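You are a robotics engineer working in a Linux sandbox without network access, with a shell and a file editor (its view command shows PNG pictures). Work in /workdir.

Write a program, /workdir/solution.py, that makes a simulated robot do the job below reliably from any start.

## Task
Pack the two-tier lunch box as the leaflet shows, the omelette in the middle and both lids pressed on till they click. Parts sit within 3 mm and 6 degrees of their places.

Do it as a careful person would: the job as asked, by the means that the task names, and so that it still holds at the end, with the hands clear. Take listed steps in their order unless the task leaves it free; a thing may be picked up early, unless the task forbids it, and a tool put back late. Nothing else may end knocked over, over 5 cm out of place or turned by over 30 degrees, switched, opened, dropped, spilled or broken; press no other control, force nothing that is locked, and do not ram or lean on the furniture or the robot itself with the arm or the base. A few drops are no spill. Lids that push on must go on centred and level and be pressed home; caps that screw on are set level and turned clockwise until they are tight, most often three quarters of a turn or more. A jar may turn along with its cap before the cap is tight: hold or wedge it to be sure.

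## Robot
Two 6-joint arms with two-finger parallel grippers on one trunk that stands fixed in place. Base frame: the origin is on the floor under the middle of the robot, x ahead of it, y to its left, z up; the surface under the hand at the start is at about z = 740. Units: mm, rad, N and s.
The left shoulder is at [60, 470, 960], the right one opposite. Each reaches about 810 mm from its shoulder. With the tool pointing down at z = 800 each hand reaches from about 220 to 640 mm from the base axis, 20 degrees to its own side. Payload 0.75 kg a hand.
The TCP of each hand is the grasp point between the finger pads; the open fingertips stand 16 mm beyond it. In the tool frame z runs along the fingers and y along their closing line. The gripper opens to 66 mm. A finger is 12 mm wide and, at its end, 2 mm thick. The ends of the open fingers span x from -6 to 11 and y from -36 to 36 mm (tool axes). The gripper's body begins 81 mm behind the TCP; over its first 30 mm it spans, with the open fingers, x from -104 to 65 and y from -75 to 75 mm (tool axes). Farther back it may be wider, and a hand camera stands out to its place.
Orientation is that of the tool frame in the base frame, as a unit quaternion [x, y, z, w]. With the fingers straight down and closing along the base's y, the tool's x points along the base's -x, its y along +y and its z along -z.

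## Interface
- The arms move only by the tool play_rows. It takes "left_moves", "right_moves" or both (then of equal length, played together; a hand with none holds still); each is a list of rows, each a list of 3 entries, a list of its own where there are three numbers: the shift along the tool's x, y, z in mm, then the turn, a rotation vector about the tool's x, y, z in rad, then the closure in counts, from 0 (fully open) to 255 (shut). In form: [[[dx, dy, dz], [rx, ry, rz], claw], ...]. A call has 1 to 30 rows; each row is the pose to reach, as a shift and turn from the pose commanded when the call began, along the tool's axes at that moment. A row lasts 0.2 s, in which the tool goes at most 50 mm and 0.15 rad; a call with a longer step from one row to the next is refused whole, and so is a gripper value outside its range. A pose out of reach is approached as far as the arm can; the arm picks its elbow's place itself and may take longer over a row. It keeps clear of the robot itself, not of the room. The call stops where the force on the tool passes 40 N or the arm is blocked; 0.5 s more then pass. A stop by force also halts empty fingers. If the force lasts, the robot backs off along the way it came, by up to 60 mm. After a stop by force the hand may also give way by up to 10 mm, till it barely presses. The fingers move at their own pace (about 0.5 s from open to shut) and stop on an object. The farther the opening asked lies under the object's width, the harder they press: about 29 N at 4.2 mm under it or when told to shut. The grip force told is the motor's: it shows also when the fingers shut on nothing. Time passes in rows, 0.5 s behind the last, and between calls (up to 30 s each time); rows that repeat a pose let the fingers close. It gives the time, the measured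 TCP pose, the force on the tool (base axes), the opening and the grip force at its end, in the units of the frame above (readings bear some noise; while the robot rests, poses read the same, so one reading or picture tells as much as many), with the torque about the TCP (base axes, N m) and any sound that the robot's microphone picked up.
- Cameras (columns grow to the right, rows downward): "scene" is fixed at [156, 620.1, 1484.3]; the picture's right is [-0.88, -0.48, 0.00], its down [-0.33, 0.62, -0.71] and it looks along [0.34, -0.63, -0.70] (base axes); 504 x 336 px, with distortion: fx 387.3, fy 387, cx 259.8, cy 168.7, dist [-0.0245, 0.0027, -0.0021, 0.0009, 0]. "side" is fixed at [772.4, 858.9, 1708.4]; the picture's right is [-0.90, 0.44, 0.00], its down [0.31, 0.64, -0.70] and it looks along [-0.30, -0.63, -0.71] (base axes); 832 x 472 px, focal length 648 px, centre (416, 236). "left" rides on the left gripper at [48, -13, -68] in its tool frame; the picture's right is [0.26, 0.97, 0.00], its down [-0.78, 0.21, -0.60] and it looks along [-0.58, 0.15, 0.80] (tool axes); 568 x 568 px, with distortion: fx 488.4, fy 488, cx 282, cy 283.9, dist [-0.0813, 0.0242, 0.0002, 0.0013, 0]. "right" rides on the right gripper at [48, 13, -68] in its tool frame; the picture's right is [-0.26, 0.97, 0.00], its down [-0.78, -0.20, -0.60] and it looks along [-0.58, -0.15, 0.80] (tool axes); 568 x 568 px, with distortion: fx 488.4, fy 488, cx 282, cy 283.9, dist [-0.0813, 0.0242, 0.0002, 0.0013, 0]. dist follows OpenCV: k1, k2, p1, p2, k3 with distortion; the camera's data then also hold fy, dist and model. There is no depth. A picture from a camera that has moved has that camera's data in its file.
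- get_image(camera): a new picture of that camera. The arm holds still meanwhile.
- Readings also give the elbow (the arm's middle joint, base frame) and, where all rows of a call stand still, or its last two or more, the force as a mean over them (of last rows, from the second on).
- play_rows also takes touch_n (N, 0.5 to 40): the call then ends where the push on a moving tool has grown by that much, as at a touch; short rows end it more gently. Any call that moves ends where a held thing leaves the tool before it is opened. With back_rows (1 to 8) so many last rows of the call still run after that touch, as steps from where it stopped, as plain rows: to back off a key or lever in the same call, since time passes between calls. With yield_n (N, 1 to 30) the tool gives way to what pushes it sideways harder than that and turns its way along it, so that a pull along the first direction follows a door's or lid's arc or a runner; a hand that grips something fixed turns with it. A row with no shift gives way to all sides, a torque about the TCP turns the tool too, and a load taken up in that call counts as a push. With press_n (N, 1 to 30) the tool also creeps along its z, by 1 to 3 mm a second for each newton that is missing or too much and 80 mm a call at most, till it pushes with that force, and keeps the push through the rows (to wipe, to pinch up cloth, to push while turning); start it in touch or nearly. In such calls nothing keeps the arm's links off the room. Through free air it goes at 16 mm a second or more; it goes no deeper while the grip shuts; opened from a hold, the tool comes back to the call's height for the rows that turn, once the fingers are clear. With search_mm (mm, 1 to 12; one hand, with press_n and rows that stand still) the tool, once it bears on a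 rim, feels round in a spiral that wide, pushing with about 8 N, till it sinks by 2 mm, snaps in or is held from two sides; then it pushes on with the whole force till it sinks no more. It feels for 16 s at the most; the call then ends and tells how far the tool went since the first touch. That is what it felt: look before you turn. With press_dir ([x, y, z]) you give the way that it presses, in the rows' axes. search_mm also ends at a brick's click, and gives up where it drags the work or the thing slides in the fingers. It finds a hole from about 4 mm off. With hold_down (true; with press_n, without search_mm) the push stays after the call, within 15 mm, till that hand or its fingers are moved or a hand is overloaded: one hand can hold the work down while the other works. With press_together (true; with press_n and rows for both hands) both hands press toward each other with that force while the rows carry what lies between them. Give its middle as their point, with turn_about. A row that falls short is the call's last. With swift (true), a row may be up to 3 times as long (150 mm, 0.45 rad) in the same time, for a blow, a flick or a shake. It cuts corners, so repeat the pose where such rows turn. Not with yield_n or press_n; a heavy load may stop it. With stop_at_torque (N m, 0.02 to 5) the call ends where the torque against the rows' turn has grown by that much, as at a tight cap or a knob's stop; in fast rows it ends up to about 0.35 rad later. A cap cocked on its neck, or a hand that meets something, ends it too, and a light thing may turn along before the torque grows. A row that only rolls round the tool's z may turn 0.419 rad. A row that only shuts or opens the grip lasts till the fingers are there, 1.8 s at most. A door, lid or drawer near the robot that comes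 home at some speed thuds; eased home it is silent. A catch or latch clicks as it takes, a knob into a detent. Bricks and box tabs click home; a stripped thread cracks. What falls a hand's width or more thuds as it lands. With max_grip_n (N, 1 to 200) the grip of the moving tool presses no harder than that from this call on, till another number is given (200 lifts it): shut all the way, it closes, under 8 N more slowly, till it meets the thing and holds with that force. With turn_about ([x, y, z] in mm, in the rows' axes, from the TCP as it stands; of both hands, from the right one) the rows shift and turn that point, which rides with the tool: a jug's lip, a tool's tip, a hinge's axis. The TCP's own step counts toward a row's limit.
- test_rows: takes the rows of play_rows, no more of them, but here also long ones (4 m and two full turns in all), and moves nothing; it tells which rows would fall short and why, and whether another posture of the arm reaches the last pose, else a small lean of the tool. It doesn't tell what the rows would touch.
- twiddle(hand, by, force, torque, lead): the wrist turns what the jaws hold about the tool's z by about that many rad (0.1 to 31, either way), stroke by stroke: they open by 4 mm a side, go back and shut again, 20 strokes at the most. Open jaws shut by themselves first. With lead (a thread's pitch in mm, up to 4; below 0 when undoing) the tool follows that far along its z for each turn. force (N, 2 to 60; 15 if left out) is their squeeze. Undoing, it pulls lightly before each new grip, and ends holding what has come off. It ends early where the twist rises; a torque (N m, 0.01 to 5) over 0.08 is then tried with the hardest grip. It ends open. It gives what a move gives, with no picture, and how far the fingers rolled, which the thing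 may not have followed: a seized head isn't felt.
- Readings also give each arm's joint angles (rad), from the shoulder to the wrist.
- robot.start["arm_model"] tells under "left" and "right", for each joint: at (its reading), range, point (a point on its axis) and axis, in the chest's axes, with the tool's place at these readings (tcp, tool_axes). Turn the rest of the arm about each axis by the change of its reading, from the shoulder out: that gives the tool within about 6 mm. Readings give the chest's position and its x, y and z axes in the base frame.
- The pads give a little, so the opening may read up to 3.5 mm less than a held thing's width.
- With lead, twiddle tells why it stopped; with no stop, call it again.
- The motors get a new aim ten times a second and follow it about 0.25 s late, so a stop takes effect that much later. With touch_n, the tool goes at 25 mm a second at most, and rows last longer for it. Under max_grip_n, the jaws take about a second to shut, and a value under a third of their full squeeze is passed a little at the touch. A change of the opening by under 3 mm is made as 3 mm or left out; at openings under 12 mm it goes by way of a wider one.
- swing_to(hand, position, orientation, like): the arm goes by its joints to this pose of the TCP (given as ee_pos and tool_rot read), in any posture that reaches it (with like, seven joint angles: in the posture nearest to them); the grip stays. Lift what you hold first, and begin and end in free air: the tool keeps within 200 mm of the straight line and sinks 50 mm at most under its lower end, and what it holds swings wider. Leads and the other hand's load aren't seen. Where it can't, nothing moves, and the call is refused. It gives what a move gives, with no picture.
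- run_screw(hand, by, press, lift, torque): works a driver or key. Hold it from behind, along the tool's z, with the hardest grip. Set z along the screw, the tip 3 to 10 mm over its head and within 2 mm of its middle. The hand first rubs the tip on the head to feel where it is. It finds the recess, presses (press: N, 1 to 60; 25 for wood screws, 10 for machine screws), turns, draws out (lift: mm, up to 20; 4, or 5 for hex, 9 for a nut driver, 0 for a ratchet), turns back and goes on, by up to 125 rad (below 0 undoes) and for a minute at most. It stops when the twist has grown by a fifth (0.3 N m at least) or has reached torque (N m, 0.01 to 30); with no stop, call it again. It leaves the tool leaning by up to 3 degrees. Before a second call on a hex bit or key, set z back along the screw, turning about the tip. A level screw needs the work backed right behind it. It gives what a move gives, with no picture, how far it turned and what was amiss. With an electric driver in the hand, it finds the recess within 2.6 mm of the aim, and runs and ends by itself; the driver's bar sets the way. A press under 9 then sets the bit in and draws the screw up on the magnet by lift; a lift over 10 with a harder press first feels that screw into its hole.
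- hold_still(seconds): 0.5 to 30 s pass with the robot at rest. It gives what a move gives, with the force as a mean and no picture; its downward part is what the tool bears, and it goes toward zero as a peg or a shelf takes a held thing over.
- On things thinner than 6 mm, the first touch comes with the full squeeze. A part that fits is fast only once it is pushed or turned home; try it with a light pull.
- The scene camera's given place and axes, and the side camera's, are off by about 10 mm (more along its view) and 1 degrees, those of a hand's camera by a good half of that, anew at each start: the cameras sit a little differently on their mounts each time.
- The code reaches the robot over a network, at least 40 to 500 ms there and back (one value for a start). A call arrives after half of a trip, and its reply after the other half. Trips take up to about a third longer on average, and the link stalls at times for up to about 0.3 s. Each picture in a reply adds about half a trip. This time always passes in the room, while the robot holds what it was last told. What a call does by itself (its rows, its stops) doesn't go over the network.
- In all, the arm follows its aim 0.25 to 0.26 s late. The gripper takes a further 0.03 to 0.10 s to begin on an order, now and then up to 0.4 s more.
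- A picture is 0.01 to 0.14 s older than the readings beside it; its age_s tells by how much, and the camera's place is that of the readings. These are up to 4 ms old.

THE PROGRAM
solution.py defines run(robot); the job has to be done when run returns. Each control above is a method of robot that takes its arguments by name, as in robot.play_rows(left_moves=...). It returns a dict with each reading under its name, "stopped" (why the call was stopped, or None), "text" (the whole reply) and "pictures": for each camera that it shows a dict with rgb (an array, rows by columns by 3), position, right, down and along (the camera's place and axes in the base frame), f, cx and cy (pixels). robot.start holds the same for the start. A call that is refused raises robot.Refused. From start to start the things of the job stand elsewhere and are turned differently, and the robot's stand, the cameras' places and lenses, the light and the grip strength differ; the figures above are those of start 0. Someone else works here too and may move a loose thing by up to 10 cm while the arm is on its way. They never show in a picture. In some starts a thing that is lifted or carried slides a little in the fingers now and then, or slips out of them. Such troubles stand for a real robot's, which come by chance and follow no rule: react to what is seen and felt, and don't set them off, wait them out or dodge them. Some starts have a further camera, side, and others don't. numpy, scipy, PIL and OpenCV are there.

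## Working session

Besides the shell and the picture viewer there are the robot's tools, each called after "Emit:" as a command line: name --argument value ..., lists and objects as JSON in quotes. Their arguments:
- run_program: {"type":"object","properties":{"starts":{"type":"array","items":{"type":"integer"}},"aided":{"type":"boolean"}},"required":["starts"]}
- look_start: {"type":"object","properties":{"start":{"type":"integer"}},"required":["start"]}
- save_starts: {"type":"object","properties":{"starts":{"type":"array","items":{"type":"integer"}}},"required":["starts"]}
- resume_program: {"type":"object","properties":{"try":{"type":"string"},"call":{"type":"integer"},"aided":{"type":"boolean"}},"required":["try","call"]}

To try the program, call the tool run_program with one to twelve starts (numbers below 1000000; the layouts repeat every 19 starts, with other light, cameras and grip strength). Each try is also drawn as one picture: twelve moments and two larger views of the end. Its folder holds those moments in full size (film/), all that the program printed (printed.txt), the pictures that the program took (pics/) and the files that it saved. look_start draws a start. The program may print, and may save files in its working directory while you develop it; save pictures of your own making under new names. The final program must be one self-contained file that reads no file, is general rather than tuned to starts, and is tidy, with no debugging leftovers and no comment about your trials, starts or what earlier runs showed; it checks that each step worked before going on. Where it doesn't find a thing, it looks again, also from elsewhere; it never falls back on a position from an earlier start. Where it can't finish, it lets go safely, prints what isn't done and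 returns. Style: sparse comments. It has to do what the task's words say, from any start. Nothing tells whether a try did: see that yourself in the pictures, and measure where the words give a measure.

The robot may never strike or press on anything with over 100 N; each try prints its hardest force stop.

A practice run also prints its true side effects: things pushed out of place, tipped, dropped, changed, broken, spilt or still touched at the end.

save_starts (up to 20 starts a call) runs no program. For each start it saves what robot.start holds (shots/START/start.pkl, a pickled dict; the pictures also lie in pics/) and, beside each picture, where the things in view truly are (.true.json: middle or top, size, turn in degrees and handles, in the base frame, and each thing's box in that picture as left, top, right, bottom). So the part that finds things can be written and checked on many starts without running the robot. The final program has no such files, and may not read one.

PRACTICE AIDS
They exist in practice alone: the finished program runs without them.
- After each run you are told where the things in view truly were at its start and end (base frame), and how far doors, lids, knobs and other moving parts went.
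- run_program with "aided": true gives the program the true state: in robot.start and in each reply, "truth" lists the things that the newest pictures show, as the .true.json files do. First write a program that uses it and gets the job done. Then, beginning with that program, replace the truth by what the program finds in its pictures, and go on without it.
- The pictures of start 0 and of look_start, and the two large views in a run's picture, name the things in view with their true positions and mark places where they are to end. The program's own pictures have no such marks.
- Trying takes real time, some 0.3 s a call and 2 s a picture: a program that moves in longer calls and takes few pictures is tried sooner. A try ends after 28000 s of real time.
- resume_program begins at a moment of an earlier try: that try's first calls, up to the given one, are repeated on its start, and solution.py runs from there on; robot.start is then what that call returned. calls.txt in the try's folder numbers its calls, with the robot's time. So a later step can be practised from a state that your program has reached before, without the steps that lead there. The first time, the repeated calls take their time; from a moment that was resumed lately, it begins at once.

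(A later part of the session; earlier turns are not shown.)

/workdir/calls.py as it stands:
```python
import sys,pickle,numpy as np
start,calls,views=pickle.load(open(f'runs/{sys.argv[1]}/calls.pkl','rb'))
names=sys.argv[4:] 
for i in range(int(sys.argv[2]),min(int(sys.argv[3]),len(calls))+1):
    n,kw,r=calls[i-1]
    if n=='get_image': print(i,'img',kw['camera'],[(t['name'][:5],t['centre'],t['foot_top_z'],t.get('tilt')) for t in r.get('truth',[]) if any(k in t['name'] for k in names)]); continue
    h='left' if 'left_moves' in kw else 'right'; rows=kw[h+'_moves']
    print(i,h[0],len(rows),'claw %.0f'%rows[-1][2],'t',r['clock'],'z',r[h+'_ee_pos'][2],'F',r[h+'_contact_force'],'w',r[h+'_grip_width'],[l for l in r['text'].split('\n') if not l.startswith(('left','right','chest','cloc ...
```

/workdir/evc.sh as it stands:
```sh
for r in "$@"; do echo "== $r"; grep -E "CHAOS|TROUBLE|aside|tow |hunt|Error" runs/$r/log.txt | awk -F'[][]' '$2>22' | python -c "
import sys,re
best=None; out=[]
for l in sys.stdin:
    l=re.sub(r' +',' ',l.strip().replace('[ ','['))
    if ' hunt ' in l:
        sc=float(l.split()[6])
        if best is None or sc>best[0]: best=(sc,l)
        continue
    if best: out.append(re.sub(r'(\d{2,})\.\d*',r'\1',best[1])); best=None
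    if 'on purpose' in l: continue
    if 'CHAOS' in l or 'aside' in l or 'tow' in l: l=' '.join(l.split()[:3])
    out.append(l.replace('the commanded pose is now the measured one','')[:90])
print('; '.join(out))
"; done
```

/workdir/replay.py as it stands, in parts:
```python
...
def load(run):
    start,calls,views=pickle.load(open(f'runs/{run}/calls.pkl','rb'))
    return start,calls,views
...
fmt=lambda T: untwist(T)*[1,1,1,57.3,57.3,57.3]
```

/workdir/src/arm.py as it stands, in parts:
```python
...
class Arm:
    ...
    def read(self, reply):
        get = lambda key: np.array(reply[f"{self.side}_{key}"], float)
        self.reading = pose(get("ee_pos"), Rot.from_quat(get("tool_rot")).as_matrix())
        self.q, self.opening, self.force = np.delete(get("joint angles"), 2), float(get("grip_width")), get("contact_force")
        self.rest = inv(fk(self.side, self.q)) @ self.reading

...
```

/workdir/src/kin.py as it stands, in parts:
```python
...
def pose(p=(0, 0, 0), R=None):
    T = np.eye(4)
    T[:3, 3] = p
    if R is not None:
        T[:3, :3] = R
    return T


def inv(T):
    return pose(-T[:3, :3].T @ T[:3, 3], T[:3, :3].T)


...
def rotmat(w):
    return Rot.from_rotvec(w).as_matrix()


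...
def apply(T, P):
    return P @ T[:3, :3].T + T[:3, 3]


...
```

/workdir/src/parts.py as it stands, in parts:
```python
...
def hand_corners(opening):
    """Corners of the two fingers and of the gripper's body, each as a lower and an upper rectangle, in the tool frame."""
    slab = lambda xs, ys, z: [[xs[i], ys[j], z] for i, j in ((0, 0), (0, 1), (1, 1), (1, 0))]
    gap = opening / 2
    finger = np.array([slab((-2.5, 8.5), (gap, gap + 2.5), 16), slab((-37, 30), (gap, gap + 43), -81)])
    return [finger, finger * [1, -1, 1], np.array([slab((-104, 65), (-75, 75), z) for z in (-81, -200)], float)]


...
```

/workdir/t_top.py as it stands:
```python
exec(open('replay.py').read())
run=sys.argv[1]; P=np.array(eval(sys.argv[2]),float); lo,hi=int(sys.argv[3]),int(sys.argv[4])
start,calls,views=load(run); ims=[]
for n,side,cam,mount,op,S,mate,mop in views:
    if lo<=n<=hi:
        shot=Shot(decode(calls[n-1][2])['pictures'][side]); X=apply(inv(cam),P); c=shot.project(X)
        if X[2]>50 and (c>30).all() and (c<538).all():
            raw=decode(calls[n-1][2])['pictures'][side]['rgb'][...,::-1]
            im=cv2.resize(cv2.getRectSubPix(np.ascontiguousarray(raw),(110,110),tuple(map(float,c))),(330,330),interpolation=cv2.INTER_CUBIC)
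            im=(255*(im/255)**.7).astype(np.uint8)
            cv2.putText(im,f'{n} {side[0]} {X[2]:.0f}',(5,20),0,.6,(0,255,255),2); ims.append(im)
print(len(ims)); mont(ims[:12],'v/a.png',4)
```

```bash
cd /workdir; for r in runs/014_* runs/016_* runs/013_*; do echo -n "$r: "; grep -E "heard: snap|heard.*click|press [0-9]|placed (inner|lid)" $r/log.txt | sed -E 's/ +/ /g; s/ z [0-9.]+ err.*//; s/>> None //; s/\[True, True\]//' | awk '{printf "%s; ", $0}' | cut -c1-600; echo; done
```

```text
runs/014_start71: [88] placed inner  [0.6 0.3 1.6 0.4 0.2 0.1]; [94] press 5; [95] press 10; [96] ['heard: snap']; [96] press 15; [101] placed inner  [-0. 0.3 -0.1 0.4 0.2 0.1]; [417] placed lid  [-0.4 0.3 1.4 -0.3 -0.2 0.1]; [425] press 5; [426] press 10; [427] ['heard: snap']; [427] press 15; [432] placed lid  [-0.2 0.1 0.4 -0.3 -0.2 0. ]; 

runs/014_start72: [127] placed inner  [0.8 0.3 1.8 0.5 0.1 0. ]; [133] press 5; [134] press 10; [135] ['heard: snap']; [135] press 15; [140] placed inner  [0.4 0.2 0.4 0.3 0.1 0.1]; [448] placed lid  [-0.2 0.1 1.5 -0.2 -0.1 -0.1]; [458] press 5; [459] press 10; [460] ['heard: snap']; [460] press 15; [465] placed lid  [-0.1 -0.3 0.4 0.1 -0.1 -0.1]; 

runs/014_start73: [74] placed inner  [-0.1 -0.1 1.4 0.3 0.1 -0.4]; [80] press 5; [81] press 10; [82] ['heard: snap']; [82] press 15; [87] placed inner  [-0.1 -0.1 0.4 0.3 0. -0.3]; [388] placed lid  [ 0.2 -0. 1.2 -0.1 -0.1 0.3]; [397] ['heard: snap']; [397] press 5; [402] placed lid  [-0.1 -0.5 1.1 -0.1 0. 0.1]; 

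runs/014_start74: [79] placed inner  [ 0.8 -0.4 2. 0.4 0. 0.2]; [85] press 5; [86] press 10; [87] ['heard: snap']; [87] press 15; [92] placed inner  [0.1 0.1 0.1 0.4 0.1 0.1]; [388] placed lid  [ 0.2 0.6 1.6 0.1 -0. 0.2]; [395] press 5; [396] press 10; [397] ['heard: snap']; [397] press 15; [402] placed lid  [ 0.3 -0.2 0.5 0.1 -0.1 0.2]; 

runs/014_start75: [125] placed inner  [ 0.2 0.3 1.5 0.4 0.1 -0. ]; [132] press 5; [133] press 10; [134] ['heard: snap']; [134] press 15; [139] placed inner  [0.2 0.2 0.4 0.3 0.1 0.1]; [447] placed lid  [ 0.7 -0. 1.6 0.1 0. 0. ]; [453] press 5; [454] press 10; [455] ['heard: snap']; [455] press 15; [460] placed lid  [ 0.1 0.2 -0.1 0.2 0.1 0. ]; 

runs/014_start76: [87] placed inner  [0.9 0.5 1.4 0.6 0.1 0.1]; [95] press 5; [96] press 10; [97] ['heard: snap']; [97] press 15; [102] placed inner  [0.5 0.2 0.1 0.4 0.1 0.2]; [394] placed lid  [-0.1 -0.1 1.5 -0.1 0.1 0.1]; [400] press 5; [401] press 10; [402] ['heard: snap']; [402] press 15; [407] placed lid  [-0.1 0. 0.4 -0.2 -0.1 0.1]; 

runs/014_start77: [176] placed inner  [0.5 0.5 1.7 0. 0.2 0.3]; [183] press 5; [184] press 10; [185] ['heard: snap']; [185] press 15; [190] placed inner  [ 0.4 0.2 0.4 -0.1 0.1 0.2]; [477] placed lid  [ 0.5 0.3 1.6 -0.4 0.1 0.1]; [484] press 5; [485] ['heard: snap']; [485] press 10; [490] placed lid  [-0.2 0.1 1.1 -0.2 0.2 -0.1]; 

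runs/014_start78: [120] placed inner  [ 0.9 -0.5 2.2 0.1 -0.1 0.1]; [127] press 5; [128] press 10; [129] ['heard: snap']; [129] press 15; [134] placed inner  [ 0.4 -0.1 0.3 0.2 -0. 0.1]; [539] placed lid  [ 0.3 -0.2 1.4 0.2 -0.2 -0.1]; [545] press 5; [546] press 10; [547] ['heard: snap']; [547] press 15; [552] placed lid  [ 0.2 -0.3 -0.2 0.1 -0. -0.1]; 

runs/016_start2: [145] ['heard: snap']; [149] placed inner  [ 0.5 -0.4 1.5 -0.4 0.1 -0.1]; [151] placed inner  [ 0.3 -0.3 1.3 -0.3 0.1 -0.1]; [582] ['heard: snap']; [586] placed lid  [ 1.1 -0.5 1.8 0.2 -0. -0. ]; [588] placed lid  [ 0.6 -0.5 1.6 0.3 0. -0. ]; 

runs/016_start3: [147] placed inner  [ 0.6 0.4 1.1 0.6 -0.1 0.1]; [153] press 5; [154] press 10; [155] ['heard: snap']; [155] press 15; [160] placed inner  [ 0.4 0.3 -0.1 0.4 -0.1 0.1]; 

runs/016_start4: [364] placed inner  [-0.9 0.3 1.8 0.7 -0.1 -0. ]; [370] press 5; [371] press 10; [372] ['heard: snap']; [372] press 15; [377] placed inner  [-0.5 0. 0.3 0.5 -0.1 -0. ]; [942] placed lid  [ 1.2 0.3 1.5 0.1 -0. -0.3]; [948] press 5; [949] press 10; [950] ['heard: snap']; [950] press 15; [955] placed lid  [-0. -0.1 -0.5 0.1 0. -0.2]; 

runs/016_start5: [400] placed inner  [0.7 0.3 1.7 0.3 0.1 0.1]; [406] press 5; [407] press 10; [408] ['heard: snap']; [408] press 15; [413] placed inner  [0.3 0.2 0.3 0.2 0.1 0. ]; [808] placed lid  [ 0. 0.3 1.2 -0. -0.1 -0.3]; [816] press 5; [817] press 10; [818] ['heard: snap']; [818] press 15; [823] placed lid  [-0.2 0.2 -0.2 -0.2 0.1 -0.2]; 

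runs/016_start6: [144] placed inner  [-0.2 -0.9 2.2 0.4 -0. -0.4]; [151] press 5; [152] press 10; [153] ['heard: snap']; [153] press 15; [158] placed inner  [-0.2 -0.4 0.5 0.3 0.1 -0.2]; [554] ['heard: snap']; [558] placed lid  [-0.4 -0.1 1.7 -0. -0.1 -0. ]; [560] placed lid  [-0.2 -0.3 1.3 -0.1 -0.1 -0. ]; 

runs/016_start7: [79] placed inner  [ 0.2 -0.1 1.6 -0.1 0.2 -0.2]; [86] press 5; [87] press 10; [88] ['heard: snap']; [88] press 15; [93] placed inner  [ 0.2 -0.1 0.3 -0.2 0.2 -0.2]; 

runs/016_start8: [159] placed inner  [ 0.3 -0.4 1.8 0.4 -0.1 -0.5]; [165] press 5; [166] press 10; [167] press 15; [168] ['heard: snap']; [168] press 20; [173] placed inner  [ 0.2 -0.1 0.4 0.3 0.1 -0.2]; 

runs/016_start9: 
runs/013_start59: [106] placed inner  [ 1.5 -0. 2.2 0.4 -0.1 0.1]; [112] press 5; [113] press 10; [114] ['heard: snap']; [114] press 15; [119] placed inner  [0.6 0. 0.4 0.4 0. 0.1]; [445] placed lid  [ 0.4 -0.5 1.4 0.1 -0.1 -0.1]; [452] press 5; [453] press 10; [454] press 15; [455] ['heard: snap']; [455] press 20; [460] placed lid  [ 0.1 -0.2 0.1 0.2 -0.1 -0.1]; 

runs/013_start60: [104] placed inner  [0.8 0.3 1.5 0.4 0. 0.1]; [111] press 5; [112] press 10; [113] ['heard: snap']; [113] press 15; [118] placed inner  [ 0.4 0.1 -0. 0.4 0. 0.1]; [398] placed lid  [-0.6 0. 1.9 -0.1 -0.1 -0.2]; [407] ['heard: snap']; [412] placed lid  [-0.4 0.2 1.7 0. -0.1 -0.2]; 

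runs/013_start61: [113] placed inner  [0.1 0. 1.3 0.5 0.1 0.2]; [120] press 5; [121] press 10; [122] ['heard: snap']; [122] press 15; [127] placed inner  [ 0.3 0.3 -0.1 0.3 0. 0.2]; 

runs/013_start62: [132] placed inner  [ 0.7 0.4 1.9 -0.3 0.1 -0.2]; [138] press 5; [139] press 10; [140] ['heard: snap']; [140] press 15; [145] placed inner  [ 0.2 0.1 0.3 -0.4 0.2 -0.2]; [493] placed lid  [-0.5 0. 1.7 -0.1 -0.1 0. ]; [499] press 5; [500] press 10; [501] ['heard: snap']; [501] press 15; [506] placed lid  [-0.4 -0.2 -0.1 -0. -0. -0. ]; 

runs/013_start63: [150] placed inner  [-0.4 -1.2 2.8 0.3 -0.2 -0.4]; [156] press 5; [157] press 10; [158] ['heard: snap']; [158] press 15; [163] placed inner  [-0.2 -0.6 0.8 0.2 0. -0.2]; 

runs/013_start64: [96] placed inner  [-0.5 -0.6 1.8 0.2 0. -0.1]; [102] press 5; [103] press 10; [104] ['heard: snap']; [104] press 15; [109] placed inner  [-0.3 -0.2 0.4 0.2 0.1 -0.1]; [457] placed lid  [-0.6 -1. 2.7 0.5 -0.1 -0.2]; [463] press 5; [464] press 10; [465] press 15; [466] ['heard: snap']; [466] press 20; [471] placed lid  [ 0.3 -0.3 0.2 0.3 -0.2 -0.2]; 

runs/013_start65: [113] placed inner  [ 0.7 -0.2 2.3 0.2 0.1 0.1]; [119] press 5; [120] press 10; [121] ['heard: snap']; [121] press 15; [126] placed inner  [0.3 0.1 0.6 0.2 0.2 0.1]; [503] placed lid  [-0.2 0.1 1.6 0.2 0. -0.3]; [512] press 5; [513] press 10; [514] ['heard: snap']; [514] press 15; [519] placed lid  [ 0.1 -0.1 0. 0.2 -0. -0.2]; 

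runs/013_start66: [80] placed inner  [-0.1 -0.2 1.7 0.4 0.1 -0.3]; [86] press 5; [87] press 10; [88] ['heard: snap']; [88] press 15; [93] placed inner  [-0.1 -0.1 0.2 0.2 0. -0.2]; [402] placed lid  [-0.5 0.4 1.7 -0.2 -0. 0. ]; [409] press 5; [410] press 10; [411] press 15; [412] ['heard: snap']; [412] press 20; [417] placed lid  [-0.3 -0.2 -0. -0.1 0. -0. ]; 

runs/013_start67: [136] placed inner  [-0.1 -0.2 1.6 -0.5 0.2 0.4]; [143] press 5; [144] press 10; [145] ['heard: snap']; [145] press 15; [150] placed inner  [-0.1 -0.1 0.2 -0.5 0.1 0.1]; 

runs/013_start68: [110] placed inner  [ 0.5 -0.3 1.6 -0. 0. 0.4]; [116] press 5; [117] press 10; [118] press 15; [119] ['heard: snap']; [119] press 20; [124] placed inner  [ 0.1 0.2 0.1 0.2 -0.1 0.3]; [497] placed lid  [ 0.2 -0.6 2.1 -0.2 0.2 -0. ]; [503] press 5; [504] press 10; [505] ['heard: snap']; [505] press 15; [510] placed lid  [ 0.2 0. 0.4 -0. 0.2 -0.1]; 

runs/013_start69: [81] placed inner  [ 0.5 -0.4 2.2 0.4 0.1 0.1]; [89] press 5; [90] press 10; [91] press 15; [92] ['heard: snap']; [92] press 20; [97] placed inner  [ 0.2 -0.2 0.7 0.4 0.1 0.1]; [408] placed lid  [ 0.7 -0.1 2.1 -0.1 0. -0. ]; [414] press 5; [415] press 10; [416] ['heard: snap']; [416] press 15; [421] placed lid  [ 0.2 0.2 0.2 -0.2 -0. -0.1]; 

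runs/013_start70: [122] placed inner  [ 0.3 0.4 1.8 0.5 -0. 0.1]; [128] press 5; [129] press 10; [130] press 15; [131] ['heard: snap']; [131] press 20; [136] placed inner  [0.3 0.1 0.4 0.4 0.1 0.1]; 
```

```bash
cd /workdir; sh evc.sh 016_start3 | cut -c1-900; grep -nE "CHAOS bean" runs/016_start3/log.txt; awk -F'[][]' '$2>=290' runs/016_start3/log.txt | grep -E "CHAOS|fetch|aside|TROUBLE|down |settle|look" | cut -c1-230 | head -40
```

```text
== 016_start3
[34] CHAOS omelette; [39] aside omelette; [107] CHAOS inner; [286] CHAOS bean; [302] hunt bean 1 1 0 0.82 [481 -101 739 -0.2 -0.4 0.4]; [302] aside bean; [344] hunt bean 1 1 0 0.78 [370 -220 738 0. -0.6 90 ]; [353] TROUBLE the fingers met something at the bean; [367] TROUBLE the fingers met something at the bean; [380] TROUBLE the fingers met something at the bean; [394] TROUBLE the fingers met something at the bean; [407] TROUBLE the fingers met something at the bean; [420] TROUBLE the fingers met something at the bean; [434] TROUBLE the fingers met something at the bean; [448] TROUBLE the fingers met something at the bean
282:[286] CHAOS bean [394.2 -57.8 889.2  -1.3  -0.9  82.8]
[290] look right  
[292] look right  
[294] look right  
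[297] look left  
[299] look left  
[302] look left  
[302] aside bean right 3.475499459137402 [  3.   0.  35.   0. 180.   0.] [ 370. -220.  740.    0.    0.   90.]
[307] look right bean*:0.78 omelette:0.91  | bean true [475.0, -97.0, 762.0] 1.0 tilt 88 d [ 5.3 -4.3 -0. ]
[309] look right bean*:0.66  | bean true [475.0, -97.0, 762.0] 1.0 tilt 88 d [ 5.3 -4.3  0. ]
[312]     settle 2 [[0.3, -0.8, -0.1]]
[313]    down z 761.8 err [ 0.9 -0.1  2.8 -0.1 -0.1 -0.1] F [1.4 1.1 1.2] open 57.0
[315]     settle 2 [[-0.8, -0.1, -0.6]]
[318] look right bean*:0.69  | bean true [474.0, -100.0, 781.0] -7.0 tilt 88 d [ 5.  -3.8  0.1]
[322] look right bean*:0.66 tomato:0.71  | bean true [364.0, -219.0, 787.0] 73.0 tilt 88 d [ 4.3 -2.9  0.8]
[324]     settle 2 [[-1.7, -0.9, 0.3]]
[325]    down [[0.2, 0.5, -0.1], [0.1, 0.5, -0.2], [0.2, 0.6, 0.1], [0.1, 0.6, -0.0]]
[332] look right  
[334] look right  
[336] look right  
[339] look left  
[341] look left  
[344] look left  
[344] fetch bean right 74.06303563111862 [  11.6    0.    33.8   -0.  -145.    -0. ]
[349] look right bean*:0.85 tomato:0.82  | bean true [365.0, -216.0, 762.0] 90.0 tilt 88 d [ 5.1 -3.7  0. ]
[351] look right bean*:0.80 tomato:0.73  | bean true [365.0, -216.0, 762.0] 90.0 tilt 88 d [ 5.1 -3.6  0. ]
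[352]     settle 0 [[0.2, 0.4, 0.1]]
[353]    down z 774.9 err [ 4.7 12.9 12.5  2.8 -1.2  0.7] F [ 0.4  3.1 18.3] open 57.6
[353] TROUBLE the fingers met something at the bean
[356] fetch bean right 73.95985578814044 [  11.6    0.    33.8   -0.  -145.    -0. ]
[360] look right bean*:0.87 tomato:0.82  | bean true [365.0, -216.0, 762.0] 90.0 tilt 88 d [ 5.2 -3.6  0. ]
[362] look right bean*:0.81 tomato:0.72  | bean true [365.0, -216.0, 762.0] 90.0 tilt 88 d [ 5.1 -3.5  0. ]
[366]     settle 3 [[-0.1, -1.4, -0.4]]
[367]    down z 776.2 err [ 3.9 13.2 13.7  2.4 -1.2  0.2] F [ 0.1  2.4 18.8] open 57.6
[367] TROUBLE the fingers met something at the bean
[371] fetch bean right 73.87683869923853 [  11.6    0.    33.8   -0.  -145.    -0. ]
[375] look right bean*:0.89 tomato:0.82  | bean true [365.0, -216.0, 762.0] 90.0 tilt 88 d [ 5.1 -3.6  0. ]
[377] look right bean*:0.82 tomato:0.73  | bean true [365.0, -216.0, 762.0] 90.0 tilt 88 d [ 5.1 -3.5  0. ]
[379]     settle 1 [[-0.2, -1.0, -0.7]]
[380]    down z 775.9 err [ 3.8 13.7 13.5  2.5 -1.3  0.5] F [-0.4  2.3 21.3] open 57.6
[380] TROUBLE the fingers met something at the bean
```

```bash
cd /workdir; python - <<'E'
import cv2, numpy as np
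from mont import *
E
cat mont.py | head -20; cat replay.py
```

```text
import sys, cv2, numpy as np
def mont(files, out, cols, scale=1.0, size=None):
    ims=[cv2.imread(f) if isinstance(f,str) else f for f in files]
    if size: ims=[cv2.resize(i,size,interpolation=cv2.INTER_AREA) for i in ims]
    elif scale!=1: ims=[cv2.resize(i,None,fx=scale,fy=scale,interpolation=cv2.INTER_AREA if scale<1 else cv2.INTER_CUBIC) for i in ims]
    h=max(i.shape[0] for i in ims); w=max(i.shape[1] for i in ims)
    rows=(len(ims)+cols-1)//cols
    M=np.zeros((rows*h,cols*w,3),np.uint8)
    for k,i in enumerate(ims):
        M[(k//cols)*h:(k//cols)*h+i.shape[0],(k%cols)*w:(k%cols)*w+i.shape[1]]=i
    cv2.imwrite(out,M)
if __name__=='__main__':
    mont(sys.argv[4:],sys.argv[1],int(sys.argv[2]),float(sys.argv[3]))
exec(open('dev.py').read())
log=lambda *a:None
debug_look=lambda *a:None
def load(run):
    start,calls,views=pickle.load(open(f'runs/{run}/calls.pkl','rb'))
    return start,calls,views
def decode(r):
    return {**r,'pictures':{c:{**p,'rgb':cv2.imdecode(p['rgb'],1)} for c,p in r['pictures'].items()}}
class Replay:
    def __init__(s,start): s.start=start; s.next=None
    def get_image(s,camera): return s.next
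def all_truth(start,calls):
    TP=truth_poses(start.get('truth') or [])
    for n,kw,r in calls:
        if r.get('truth'):
            for k,T in truth_poses(r['truth']).items(): TP.setdefault(k,T)
    return TP
def pictures(w,calls):
    for i,(n,kw,r) in enumerate(calls):
        for a in w.arms:
            if a.side+"_ee_pos" in r: a.read(r)
        if n=='get_image' and kw['camera'] in SIGN:
            w.arms[0].robot.next=decode(r); yield i,w.arms[kw['camera']=='right']
fmt=lambda T: untwist(T)*[1,1,1,57.3,57.3,57.3]
```

```bash
cd /workdir; python - <<'E'
import cv2, numpy as np
ims=[cv2.imread(f'runs/016_start3/ov_{n:04d}.jpg') for n in (349,351)]
cv2.imwrite('v/a.png',np.hstack(ims))
E
```

```text
(no output)
```

View /workdir/v/a.png

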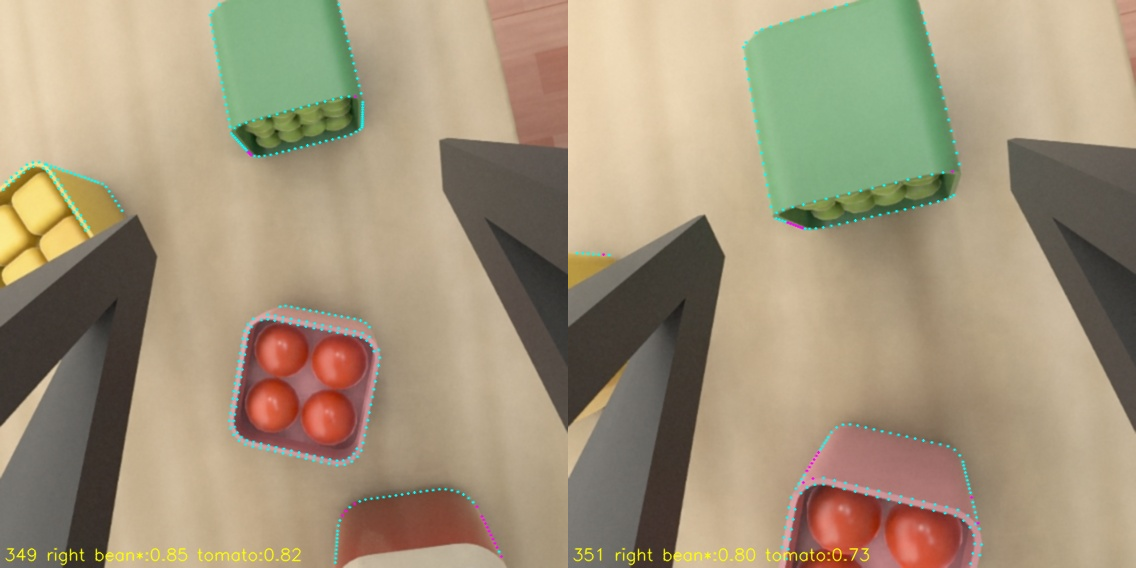

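```bash
cd /workdir; ls runs/016_start3/film; python - <<'E'
exec(open('replay.py').read())
start,calls,views=load('016_start3')
v=[v for v in views if v[0]==351][0]
_,side,cam,mount,op,P,mate,mop=v
for k,T in P.items(): print(k,fmt(T).round(1))
H=cam@inv(mount); print('hand',fmt(H).round(1))
G=pose([11.6,0,33.8],rotmat(np.radians([0,-145,0]))); T=P['bean']@G
print('goal',fmt(T).round(1))
for V in hand_corners(58): print(apply(T,V.reshape(-1,3)).round(0).tolist())
r=calls[352][2]; print(r['right_elbow'],r['right_joint angles'],r['right_ft_torque'],r['right_contact_force'], r['clock'])
E
```

```text
00_0s.png
01_41s.png
02_78s.png
03_103s.png
04_146s.png
05_207s.png
06_288s.png
07_403s.png
08_560s.png
09_662s.png
10_789s.png
11_904s.png
rice [362.4  32.1 740.   -0.    0.   89.7]
lid [ 611.2 -254.3  740.    -0.     0.   -64.8]
inner [362.6  32.  775.9  -0.   -0.  -90.3]
upper [362.7  31.9 785.7  -0.1  -0.  -90.2]
rack [444.5 188.7 740.    0.    0.  -82.4]
divider1 [362.9   5.6 789.8   0.4   1.  -90.7]
divider2 [362.9  58.7 789.7  -0.1  -0.  -90.2]
bean [ 370.1 -219.6  740.     0.    -0.    90. ]
omelette [ 470.8 -180.4  740.     0.     0.   -67.4]
tomato [ 386.1 -112.1  740.    -0.     0.   -22.2]
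hand [ 370.4 -183.5  807.   107.5 -107.1   33.9]
goal [ 370.1 -208.   773.8  107.3 -107.3   33.8]
[[341.0, -215.0, 759.0], [339.0, -215.0, 759.0], [339.0, -224.0, 766.0], [341.0, -224.0, 766.0], [341.0, -131.0, 819.0], [298.0, -131.0, 819.0], [298.0, -186.0, 857.0], [341.0, -186.0, 857.0]]
[[399.0, -215.0, 759.0], [402.0, -215.0, 759.0], [402.0, -224.0, 766.0], [399.0, -224.0, 766.0], [399.0, -131.0, 819.0], [442.0, -131.0, 819.0], [442.0, -186.0, 857.0], [399.0, -186.0, 857.0]]
[[445.0, -76.0, 781.0], [295.0, -76.0, 781.0], [295.0, -215.0, 877.0], [445.0, -215.0, 877.0], [445.0, -8.0, 878.0], [295.0, -8.0, 878.0], [295.0, -146.0, 975.0], [445.0, -147.0, 975.0]]
[217.9, -277.9, 1136.9] [0.881, 0.757, 0.0, 1.459, -0.33, 1.386, -0.52] [2.7, 0.32, 0.18] [0.4, 3.1, 18.3] 728.0
```

```bash
cd /workdir; sh evc.sh 016_start8 016_start9 | cut -c1-1300; echo; awk -F'[][]' '$2>=1' runs/016_start9/log.txt | grep -E "CHAOS|fetch|aside|TROUBLE|down |look.*\*| new |hunt" | awk -F'[][]' '$2>22' | cut -c1-200 | head -36
```

```text
== 016_start8
[37] CHAOS tomato; [84] CHAOS inner; [100] hunt inner 1 0 0 0.87 [389 49 783 -0. -0.3 167 ]; [100] aside inner; [192] CHAOS upper; [197] aside upper; [349] CHAOS bean; [365] hunt bean 1 1 3 0.72 [337 -31 739 -2.6 -0.5 -66]; [365] aside bean; [371] TROUBLE the bean isn't where it was; [389] hunt bean 5 1 3 0.74 [337 -30 740 -1.1 -0. -66]; [389] aside bean; [394] TROUBLE the bean isn't where it was; [412] hunt bean 3 1 3 0.73 [337 -30 740 -1. -0.2 -66]; [412] aside bean; [417] TROUBLE the bean isn't where it was; [435] hunt bean 3 1 3 0.73 [337 -30 740 -1.1 -0.1 -66]; [435] aside bean; [440] TROUBLE the bean isn't where it was; [458] hunt bean 7 1 3 0.73 [336 -30 740 -1.1 -0. -66 ]; [458] aside bean; [463] TROUBLE the bean isn't where it was; [481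] hunt bean 1 1 3 0.73 [337 -31 739 -1.2 -0.1 -66]; [481] aside bean; [486] TROUBLE the bean isn't where it was; [504] hunt bean 1 1 3 0.72 [337 -30 739 -1.3 -0.1 -66]; [504] aside bean; [509] TROUBLE the bean isn't where it was; [527] hunt bean 1 1 3 0.73 [337 -31 740 -1.1 -0.3 -66]; [527] aside bean; [532] TROUBLE the bean isn't where it was
== 016_start9
[62] CHAOS inner; [98] TROUBLE the inner isn't where it was; [106] TROUBLE the inner isn't where it was; [123] hunt inner 3 0 0 0.60 [351 96 732 0.1 -1.1 12]; [127] TROUBLE the inner isn't where it was; [144] hunt inner 4 0 0 0.60 [351 96 733 0.3 -0.9 12]; [148] TROUBLE the inner isn't where it was; [165] hunt inner 5 0 0 0.60 [351 96 733 0.3 -0.8 12]; [169] TROUBLE the inner isn't where it was; [186] hunt inner 2 0 0 0.60 [350 96 733 0.7 -0.5 12]; [190] TROUBLE the inner isn't where it was; [207] hunt inner 2 0 0 0.59 [350 96 733 0.6 -0.6 12]; [211] TROUBLE the inner isn't where it was; [228] hunt inner 4 0 0 0.60 [350 96 733 0.4 -0.8 12]; [232] TROUBLE the inner isn't where it was

[23] look left rice*:0.70  | rice true [556.0, 82.0, 761.0] 13.0 tilt 0 d [-1.6 -1.1  0. ]
[28]    down z 764.6 err [ 0.2  0.   2.6  0.  -0.1  0.2] F [-3.5  2.3  1.1] open 66.1
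[32] look left rice*:0.58  | rice true [555.0, 82.0, 778.0] 13.0 tilt 1 d [-2.8 -0.6 -0.6]
[36] look left rice*:0.57  | rice true [362.0, 3.0, 782.0] 0.0 tilt 1 d [-2.5 -0.3 -0.3]
[39]    down [[0.6, 1.2, -0.7], [0.8, 1.2, -0.9], [0.6, 0.7, 0.6], [0.8, 0.7, 0.4]]
[44] look left rice*:0.71  | rice true [364.0, 1.0, 761.0] 0.0 tilt 0 d [-3.2  0.1 -0. ]
[44] fetch inner left 27.87288416977161 [  3.   0.  22.   0. 180.   0.]
[47] look left inner*:0.96  | inner true [346.0, 104.0, 749.0] 0.0 tilt 0 d [-1.9 -0.   0. ]
[49] look left inner*:0.90  | inner true [346.0, 104.0, 749.0] 0.0 tilt 0 d [-2.   0.1  0. ]
[54]    down z 747.0 err [-0.3  0.5  1.   0.1 -0.1  0. ] F [-3.5  3.4  2.1] open 66.1
[58] look left inner*:0.88  | inner true [346.0, 104.0, 770.0] 0.0 tilt 0 d [-2.3 -0.2 -0.1]
[62] CHAOS inner [361.5   8.9 843.3  -0.1  -0.4  -0.3]
[62] TROUBLE dropped on purpose
[67]    new inner [349.3  95.6  12.4] 1.051870156382659
[67] fetch rice right 2.491012310652586 [  3.   0.  36.   0. 180.   0.]
[70] look right rice*:0.87 bean:0.79  | rice true [364.0, 1.0, 761.0] 0.0 tilt 0 d [-3.1  0.   0. ]
[72] look right rice*:0.75 bean:0.78  | rice true [364.0, 1.0, 761.0] 0.0 tilt 0 d [-3.2  0.  -0. ]
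[75]    down z 757.3 err [-0.7 -1.6 -2.7 -0.1  0.3 -0.2] F [-0.3 -0.5  1.4] open 66.1
[81] look right rice*:0.69 bean:0.73  | rice true [364.0, 2.0, 781.0] 0.0 tilt 0 d [-3.3  0.2 -0.2]
[85] look right rice*:0.68  | rice true [362.0, -9.0, 785.0] 15.0 tilt 0 d [-3.1 -0.4  0.5]
[89]    down [[0.2, -0.2, -0.4], [0.3, -0.2, -0.2], [0.2, -0.3, 0.4], [0.3, -0.3, 0.6]]
[94] look right rice*:0.78 bean:0.79  | rice true [364.0, -10.0, 761.0] 15.0 tilt 0 d [-3.2  0.1  0. ]
[94] fetch inner left 28.606152212545418 [  3.   0.  22.   0. 180.   0.]
[98] look left inner*:0.44  | inner true [354.0, 96.0, 749.0] 13.0 tilt 180 d [-4.4 -0.5 -0. ]
[98] TROUBLE the inner isn't where it was
[103]    new inner [349.9  96.4  12.2] 1.0507962063912095
[103] fetch inner left 28.59941426682149 [  3.   0.  22.   0. 180.   0.]
[106] look left inner*:0.43  | inner true [354.0, 96.0, 749.0] 13.0 tilt 180 d [-4.2  0.4 -0. ]
[106] TROUBLE the inner isn't where it was
[123]    hunt inner 1 0 0 0.58 [351.4  97.  731.7   3.5  -1.1  12.4]
[123]    hunt inner 2 0 0 0.56 [351.8  97.2 731.5   6.1  -0.6  12.3]
[123]    hunt inner 3 0 0 0.60 [351.3  96.7 732.7   0.1  -1.1  12.4]
[123]    hunt inner 4 0 0 0.55 [351.8  97.4 731.3   6.9  -0.6  12.3]
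[123]    hunt inner 5 0 0 0.54 [352.   96.2 731.2  -3.9  -2.   12.2]
[123]    hunt inner 6 0 0 0.10 [507.   67.  790.3  12.8  11.6  83.8]
[123]    hunt inner 7 0 0 0.14 [506.9  67.2 802.6  31.8  29.9  91.9]
```

```bash
cd /workdir; awk -F'[][]' '$2>=349 && $2<=394' runs/016_start8/log.txt | grep -E "CHAOS|fetch|aside|TROUBLE|down |look.*\*| new |hunt bean 1|chi" | cut -c1-200 | head -36; python - <<'E'
import cv2, numpy as np,glob
fs=[f for f in sorted(glob.glob('runs/016_start8/ov_*.jpg')) if 360<=int(f[-8:-4])<=394]
print(fs)
ims=[cv2.imread(f'runs/016_start8/ov_{n:04d}.jpg') for n in (369,371,394) if glob.glob(f'runs/016_start8/ov_{n:04d}.jpg')]
cv2.imwrite('v/a.png',np.hstack(ims))
E
```

```text
[349] CHAOS bean [309.8  13.9 883.7   0.1   0.1 -68.7]
[349] TROUBLE dropped on purpose
[365]    hunt bean 1 0 0 0.04 [341.2 -32.1 729.5  -4.1   5.3  22.5]
[365]    hunt bean 1 1 0 0.59 [340.5 -33.7 734.5  -3.8  -1.2  23.9]
[365]    hunt bean 1 1 1 0.66 [337.8 -33.9 743.5  -7.6   4.7 112.9]
[365]    hunt bean 1 1 2 0.37 [ 342.5  -32.9  730.2   -1.3   -2.4 -157. ]
[365]    hunt bean 1 1 3 0.72 [337.7 -31.4 739.   -2.6  -0.5 -66.4]
[365]    hunt bean 1 2 0 0.53 [340.5 -33.4 741.3  -5.7  -6.   24.1]
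[365] aside bean left 67.06924989919936 [  3.   -1.9  34.9   0.  179.7  11. ] [ 510.  180.  740.   -0.   -0. -135.]
[369] look left bean*:0.63 tomato:0.81 lid:0.82  | bean true [338.0, -27.0, 762.0] -66.0 tilt 88 d [-0.5 -3.3 -0. ]
[371] look left bean*:0.47 tomato:0.82 lid:0.88  | bean true [338.0, -27.0, 762.0] -66.0 tilt 88 d [-0.4 -3.3 -0. ]
[371] TROUBLE the bean isn't where it was
[389]    hunt bean 1 0 0 -0.01 [340.  -32.2 731.4  -5.6   5.9  23.1]
[389]    hunt bean 1 1 0 0.55 [338.8 -33.1 736.6  -2.9  -0.8  23.7]
[389]    hunt bean 1 1 1 0.64 [338.9 -33.8 737.1  -3.2   6.  112.9]
[389]    hunt bean 1 1 2 0.42 [ 340.9  -33.2  732.4   -1.7   -4.7 -157.3]
[389]    hunt bean 1 1 3 0.73 [337.3 -30.8 740.5  -1.   -0.4 -66.2]
[389]    hunt bean 1 2 0 0.51 [339.1 -31.6 737.8  -1.7   2.3  23.5]
[389] aside bean left 69.19711145274488 [  3.   -1.9  34.9   0.  179.7  11. ] [ 510.  180.  740.   -0.   -0. -135.]
[392] look left bean*:0.60 tomato:0.82 lid:0.82  | bean true [338.0, -27.0, 762.0] -66.0 tilt 88 d [-0.6 -3.3 -0. ]
[394] look left bean*:0.38 tomato:0.83 lid:0.88  | bean true [338.0, -27.0, 762.0] -66.0 tilt 88 d [-0.6 -3.3 -0. ]
[394] TROUBLE the bean isn't where it was
['runs/016_start8/ov_0361.jpg', 'runs/016_start8/ov_0363.jpg', 'runs/016_start8/ov_0365.jpg', 'runs/016_start8/ov_0369.jpg', 'runs/016_start8/ov_0371.jpg', 'runs/016_start8/ov_0378.jpg', 'runs/016_start8/ov_0380.jpg', 'runs/016_start8/ov_0382.jpg', 'runs/016_start8/ov_0385.jpg', 'runs/016_start8/ov_0387.jpg', 'runs/016_start8/ov_0389.jpg', 'runs/016_start8/ov_0392.jpg', 'runs/016_start8/ov_0394.jpg']
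```

View /workdir/v/a.png

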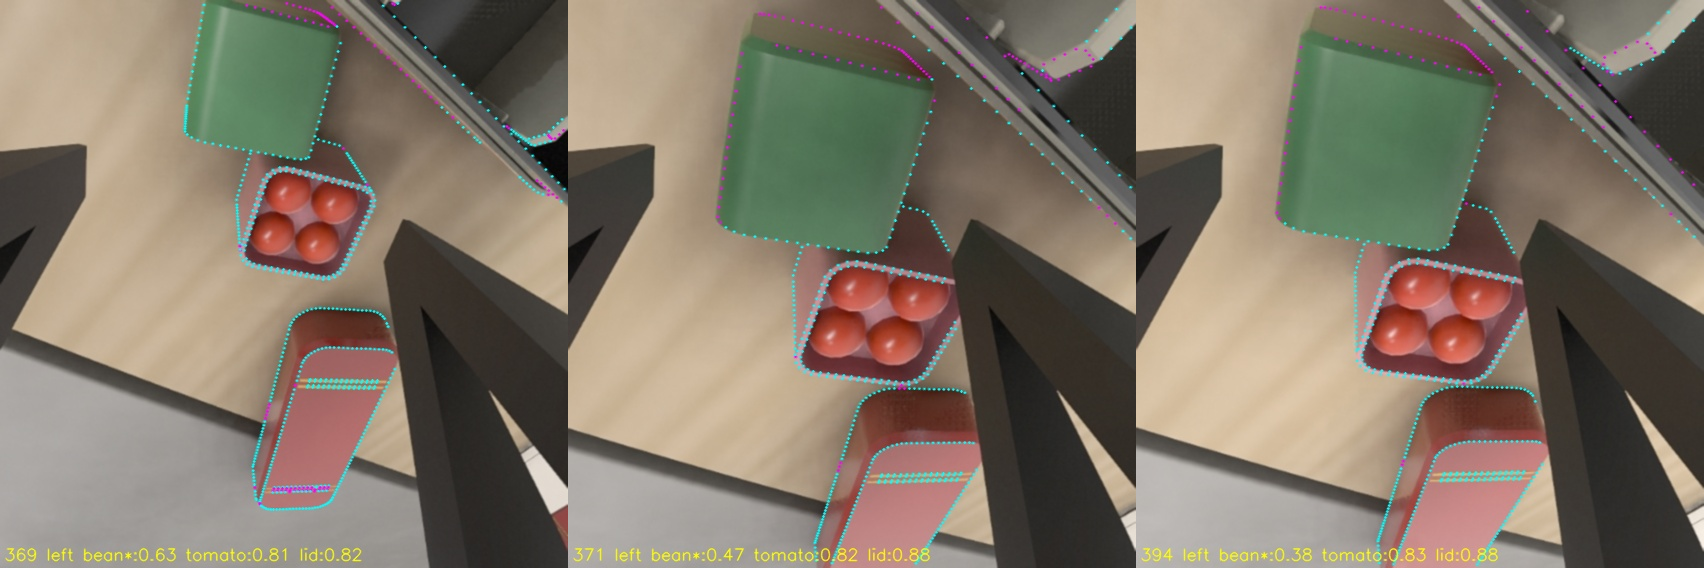

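```bash
cd /workdir; sh evc.sh 016_start7 016_start4 | cut -c1-1700; echo; grep -E "CHAOS|fetch|aside|TROUBLE|gaps end|placed| new " runs/016_start7/log.txt | awk -F'[][]' '$2>230' | cut -c1-170 | head -40
```

```text
== 016_start7
[114] CHAOS upper; [262] CHAOS bean; [277] hunt bean 1 1 0 0.67 [330 -154 738 0.4 -0.6 -9.3]; [406] TROUBLE the bean doesn't go in; [478] CHAOS omelette; [493] hunt omelette 1 0 0 0.68 [353 20 811 44 18 42]; [493] TROUBLE the omelette can't be reached; [495] TROUBLE the omelette can't be reached; [497] TROUBLE the omelette can't be reached; [499] TROUBLE the omelette can't be reached; [501] TROUBLE the omelette can't be reached; [503] TROUBLE the omelette can't be reached; [505] TROUBLE the omelette can't be reached; [507] TROUBLE the omelette can't be reached
== 016_start4
[36] CHAOS bean; [54] hunt bean 1 0 0 0.71 [473 -123 781 -0.1 -0.1 103]; [54] aside bean; [79] aside bean; [90] TROUBLE the right arm: stopped in row 10 (right hand): the held thing left the tool; ; [109] hunt bean 1 1 2 0.75 [438 -158 739 1.4 -3.1 -116]; [109] aside bean; [147] hunt bean 1 1 1 0.81 [393 -60 738 -0.9 0.1 -180 ]; [175] aside bean; [193] TROUBLE the right arm: stopped in row 1 (right hand): the held thing left the tool; ; [242] TROUBLE the left hand doesn't get to its place; [266] CHAOS inner; [271] aside inner; [279] TROUBLE the fingers met something at the inner; [282] aside inner; [574] CHAOS omelette; [589] hunt omelette 2 1 3 0.76 [406 -83 740 -0.8 -0.6 -10]; [589] aside omelette; [631] TROUBLE the left arm: a pose is out of reach; [648] hunt omelette 2 1 2 0.79 [449 -120 740 -0.7 0.3 -112]; [732] CHAOS tomato; [748] hunt tomato 1 1 0 0.73 [480 44 741 0.4 -0.2 30]; [748] aside tomato; [791] hunt tomato 1 1 2 0.75 [452 -118 740 -0.8 0.8 -112]; [889] tow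 lid; [897] tow z

[240]    gaps end 0 [[0.0, -0.6, -0.4], [-0.3, -0.6, -0.2], [0.0, -0.6, -0.4], [-0.3, -0.6, -0.2]]
[245]    placed divider2 [True, True] [-0.3  0.2  0.2  0.8  0.6  0.4]
[245] fetch bean right 31.50143500050237 [   0.     3.    46.5  127.3 -127.3   -0. ]
[262] CHAOS bean [359.6 -41.4 891.9   1.   -0.3 -12.6]
[262] TROUBLE dropped on purpose
[275]    new rice [364.4   7.3  45.3] 1.0108374044105493
[277] fetch bean right 85.90634138071712 [  11.6    0.    33.8   -0.  -145.    -0. ]
[306]    new bean [ 330.8 -150.6  112.7] 1.000497770803622
[306] fetch bean right 41.25196514832311 [  0.    1.   48.2 119.8 119.8 -14.7]
[343]    gaps end 0 [[1.3, -2.6, 0.7], [1.2, -2.6, 0.5], [1.3, -2.5, 0.9], [1.2, -2.5, 0.6]]
[359]    gaps end 1 [[-0.8, -3.1, 3.7], [-0.5, -3.1, 3.4], [-0.8, -3.4, 3.6], [-0.5, -3.4, 3.4]]
[382]    gaps end 2 [[-0.2, -2.3, 0.9], [0.0, -2.3, 0.5], [-0.2, -2.6, 1.0], [0.0, -2.6, 0.7]]
[404]    gaps end 3 [[-0.1, -2.9, 0.7], [-0.3, -2.9, 0.5], [-0.1, -2.7, 0.6], [-0.3, -2.7, 0.4]]
[406] TROUBLE the bean doesn't go in
[420] fetch bean right 41.18064805640632 [  0.    1.   48.2 119.8 119.8 -14.7]
[457]    gaps end 0 [[0.4, -1.1, 2.2], [0.5, -1.1, 1.8], [0.4, -1.1, 2.3], [0.5, -1.1, 1.9]]
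[462]    placed bean [True, True] [ 0.3 -1.7  0.5 -0.4 -0.1  0.2]
[462] fetch omelette left 31.772520144759277 [ -0.   -3.   46.5 127.3 127.3   0. ]
[478] CHAOS omelette [364.5   4.  883.5  -0.2   0.5 -43.8]
[478] TROUBLE dropped on purpose
[493] TROUBLE the omelette can't be reached
[495] TROUBLE the omelette can't be reached
[497] TROUBLE the omelette can't be reached
[499] TROUBLE the omelette can't be reached
[501] TROUBLE the omelette can't be reached
[503] TROUBLE the omelette can't be reached
[505] TROUBLE the omelette can't be reached
[507] TROUBLE the omelette can't be reached
```

```bash
cd /workdir; python calls.py 016_start7 478 493 omel | grep img | tail -2; python t_top.py 016_start7 "[360,10,825]" 479 494; awk -F'[][]' '$2>=325 && $2<=360' runs/016_start7/log.txt | grep -vE "look" | cut -c1-200
```

```text
491 img right [('omele', [363.0, 6.0, 825.0], [794.0, 855.0], 47)]
493 img right [('omele', [363.0, 6.0, 825.0], [794.0, 855.0], 47)]
6
[325]     settle 2 [[0.4, 1.3, 0.3]]
[327]    in hand [  11.1   -0.    47.4 -119.8 -119.8   14.5] [-0.1 -0.3 32.5]
[328]    gaps [[-0.2, 0.7, 36.0], [-0.2, 0.7, 36.2], [-0.2, 0.7, 35.9], [-0.2, 0.7, 36.1]]
[336]     settle 8 [[0.4, -0.3, -0.7], [0.2, -0.1, -0.8], [0.6, -0.1, -0.8], [0.4, 0.1, -0.9]]
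[337]    lower 23 [[1.5, -1.4, 22.8], [1.3, -1.4, 22.7], [1.5, -1.2, 23.0], [1.3, -1.2, 22.9]] z 845.1 err [-0.   1.8 22.9  0.3  0.   0.3] F [1.1 0.4 1.4] open 43.5
[338]    lower 14 [[-0.3, -0.6, 14.8], [-0.3, -0.6, 14.8], [-0.3, -0.6, 14.8], [-0.3, -0.6, 14.8]] z 837.0 err [ 0.6  0.3 14.8 -0.  -0.1  0. ] F [-1.5 -3.6  0.9] open 43.5
[339]    lower 5 [[0.3, 0.2, 3.8], [0.5, 0.2, 3.9], [0.3, 0.0, 3.9], [0.5, 0.0, 4.0]] z 826.1 err [-0.2  0.2  3.9  0.   0.2 -0.3] F [-1.8 -2.3  0.1] open 43.5
[339]     settle 0 [[-0.2, 0.2, 0.9]]
[340]    lower -4 [[0.8, -2.2, 0.1], [0.8, -2.2, -0.3], [0.8, -2.1, 0.3], [0.8, -2.1, -0.2]] z 822.2 err [ 0.8  1.8 -0.   0.5 -0.3  0.1] F [2.  1.1 6.7] open 43.5
[341]    eased z 822.5 err [ 1.4  2.4  0.3  0.7 -0.3  0. ] F [-1.2 -0.6 -0.5] open 43.5
[342]    in hand [  11.3   -0.1   47.5 -119.7 -119.5   14.8] [-0.  -0.2 32.5]
[343]    gaps end 0 [[1.3, -2.6, 0.7], [1.2, -2.6, 0.5], [1.3, -2.5, 0.9], [1.2, -2.5, 0.6]]
[346]    in hand [  11.5   -0.    47.3 -119.6 -119.4   15. ] [-0.1 -0.4 32.4]
[347]    gaps [[-0.4, -0.4, 62.9], [-0.6, -0.4, 63.0], [-0.4, -0.2, 62.9], [-0.6, -0.2, 62.9]]
[348]     settle 1 [[0.7, 0.6, 1.2]]
[350]    in hand [  11.6   -0.    47.3 -119.5 -119.4   15.2] [-0.1 -0.4 32.4]
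[351]    gaps [[0.1, -0.1, 35.5], [0.1, -0.1, 35.3], [0.1, -0.1, 35.6], [0.1, -0.1, 35.5]]
[352]     settle 1 [[-0.6, -0.3, 0.4], [-0.6, -0.2, 0.3], [-0.6, -0.2, 0.6], [-0.6, -0.2, 0.5]]
[353]    lower 23 [[-1.2, 1.4, 21.5], [-1.0, 1.4, 21.8], [-1.2, 1.2, 21.4], [-1.0, 1.2, 21.7]] z 843.8 err [-0.  -1.4 21.6 -0.4  0.1 -0.3] F [-2.1 -3.2  0. ] open 43.5
[354]    lower 14 [[-0.7, 0.3, 15.0], [-0.8, 0.3, 15.0], [-0.7, 0.4, 14.9], [-0.8, 0.4, 14.9]] z 837.1 err [ 0.3 -0.7 14.9 -0.1 -0.   0.1] F [0.1 0.2 0.8] open 43.5
[355]    lower 5 [[-0.6, 1.0, 3.0], [-0.4, 1.0, 3.3], [-0.6, 0.8, 2.9], [-0.4, 0.8, 3.3]] z 825.3 err [-0.1 -0.8  3.1 -0.3  0.3 -0.2] F [-2.  -3.1  0.4] open 43.5
[355]     settle 0 [[-0.1, -0.8, 0.1]]
[356]    lower -4 [[-0.2, -2.4, 0.5], [-0.0, -2.4, 0.2], [-0.2, -2.5, 0.5], [-0.0, -2.5, 0.3]] z 822.6 err [ 1.7  1.5  0.4  0.3 -0.1 -0.2] F [1.9 3.8 4.1] open 43.5
[357]    eased z 825.6 err [ 3.1  2.1  3.5  0.3 -0.4 -0.2] F [-0.9 -2.  -0.6] open 43.5
[358]    in hand [  11.5   -0.    47.3 -119.5 -119.3   15.3] [-0.  -0.3 32.5]
[359]    gaps end 1 [[-0.8, -3.1, 3.7], [-0.5, -3.1, 3.4], [-0.8, -3.4, 3.6], [-0.5, -3.4, 3.4]]
```

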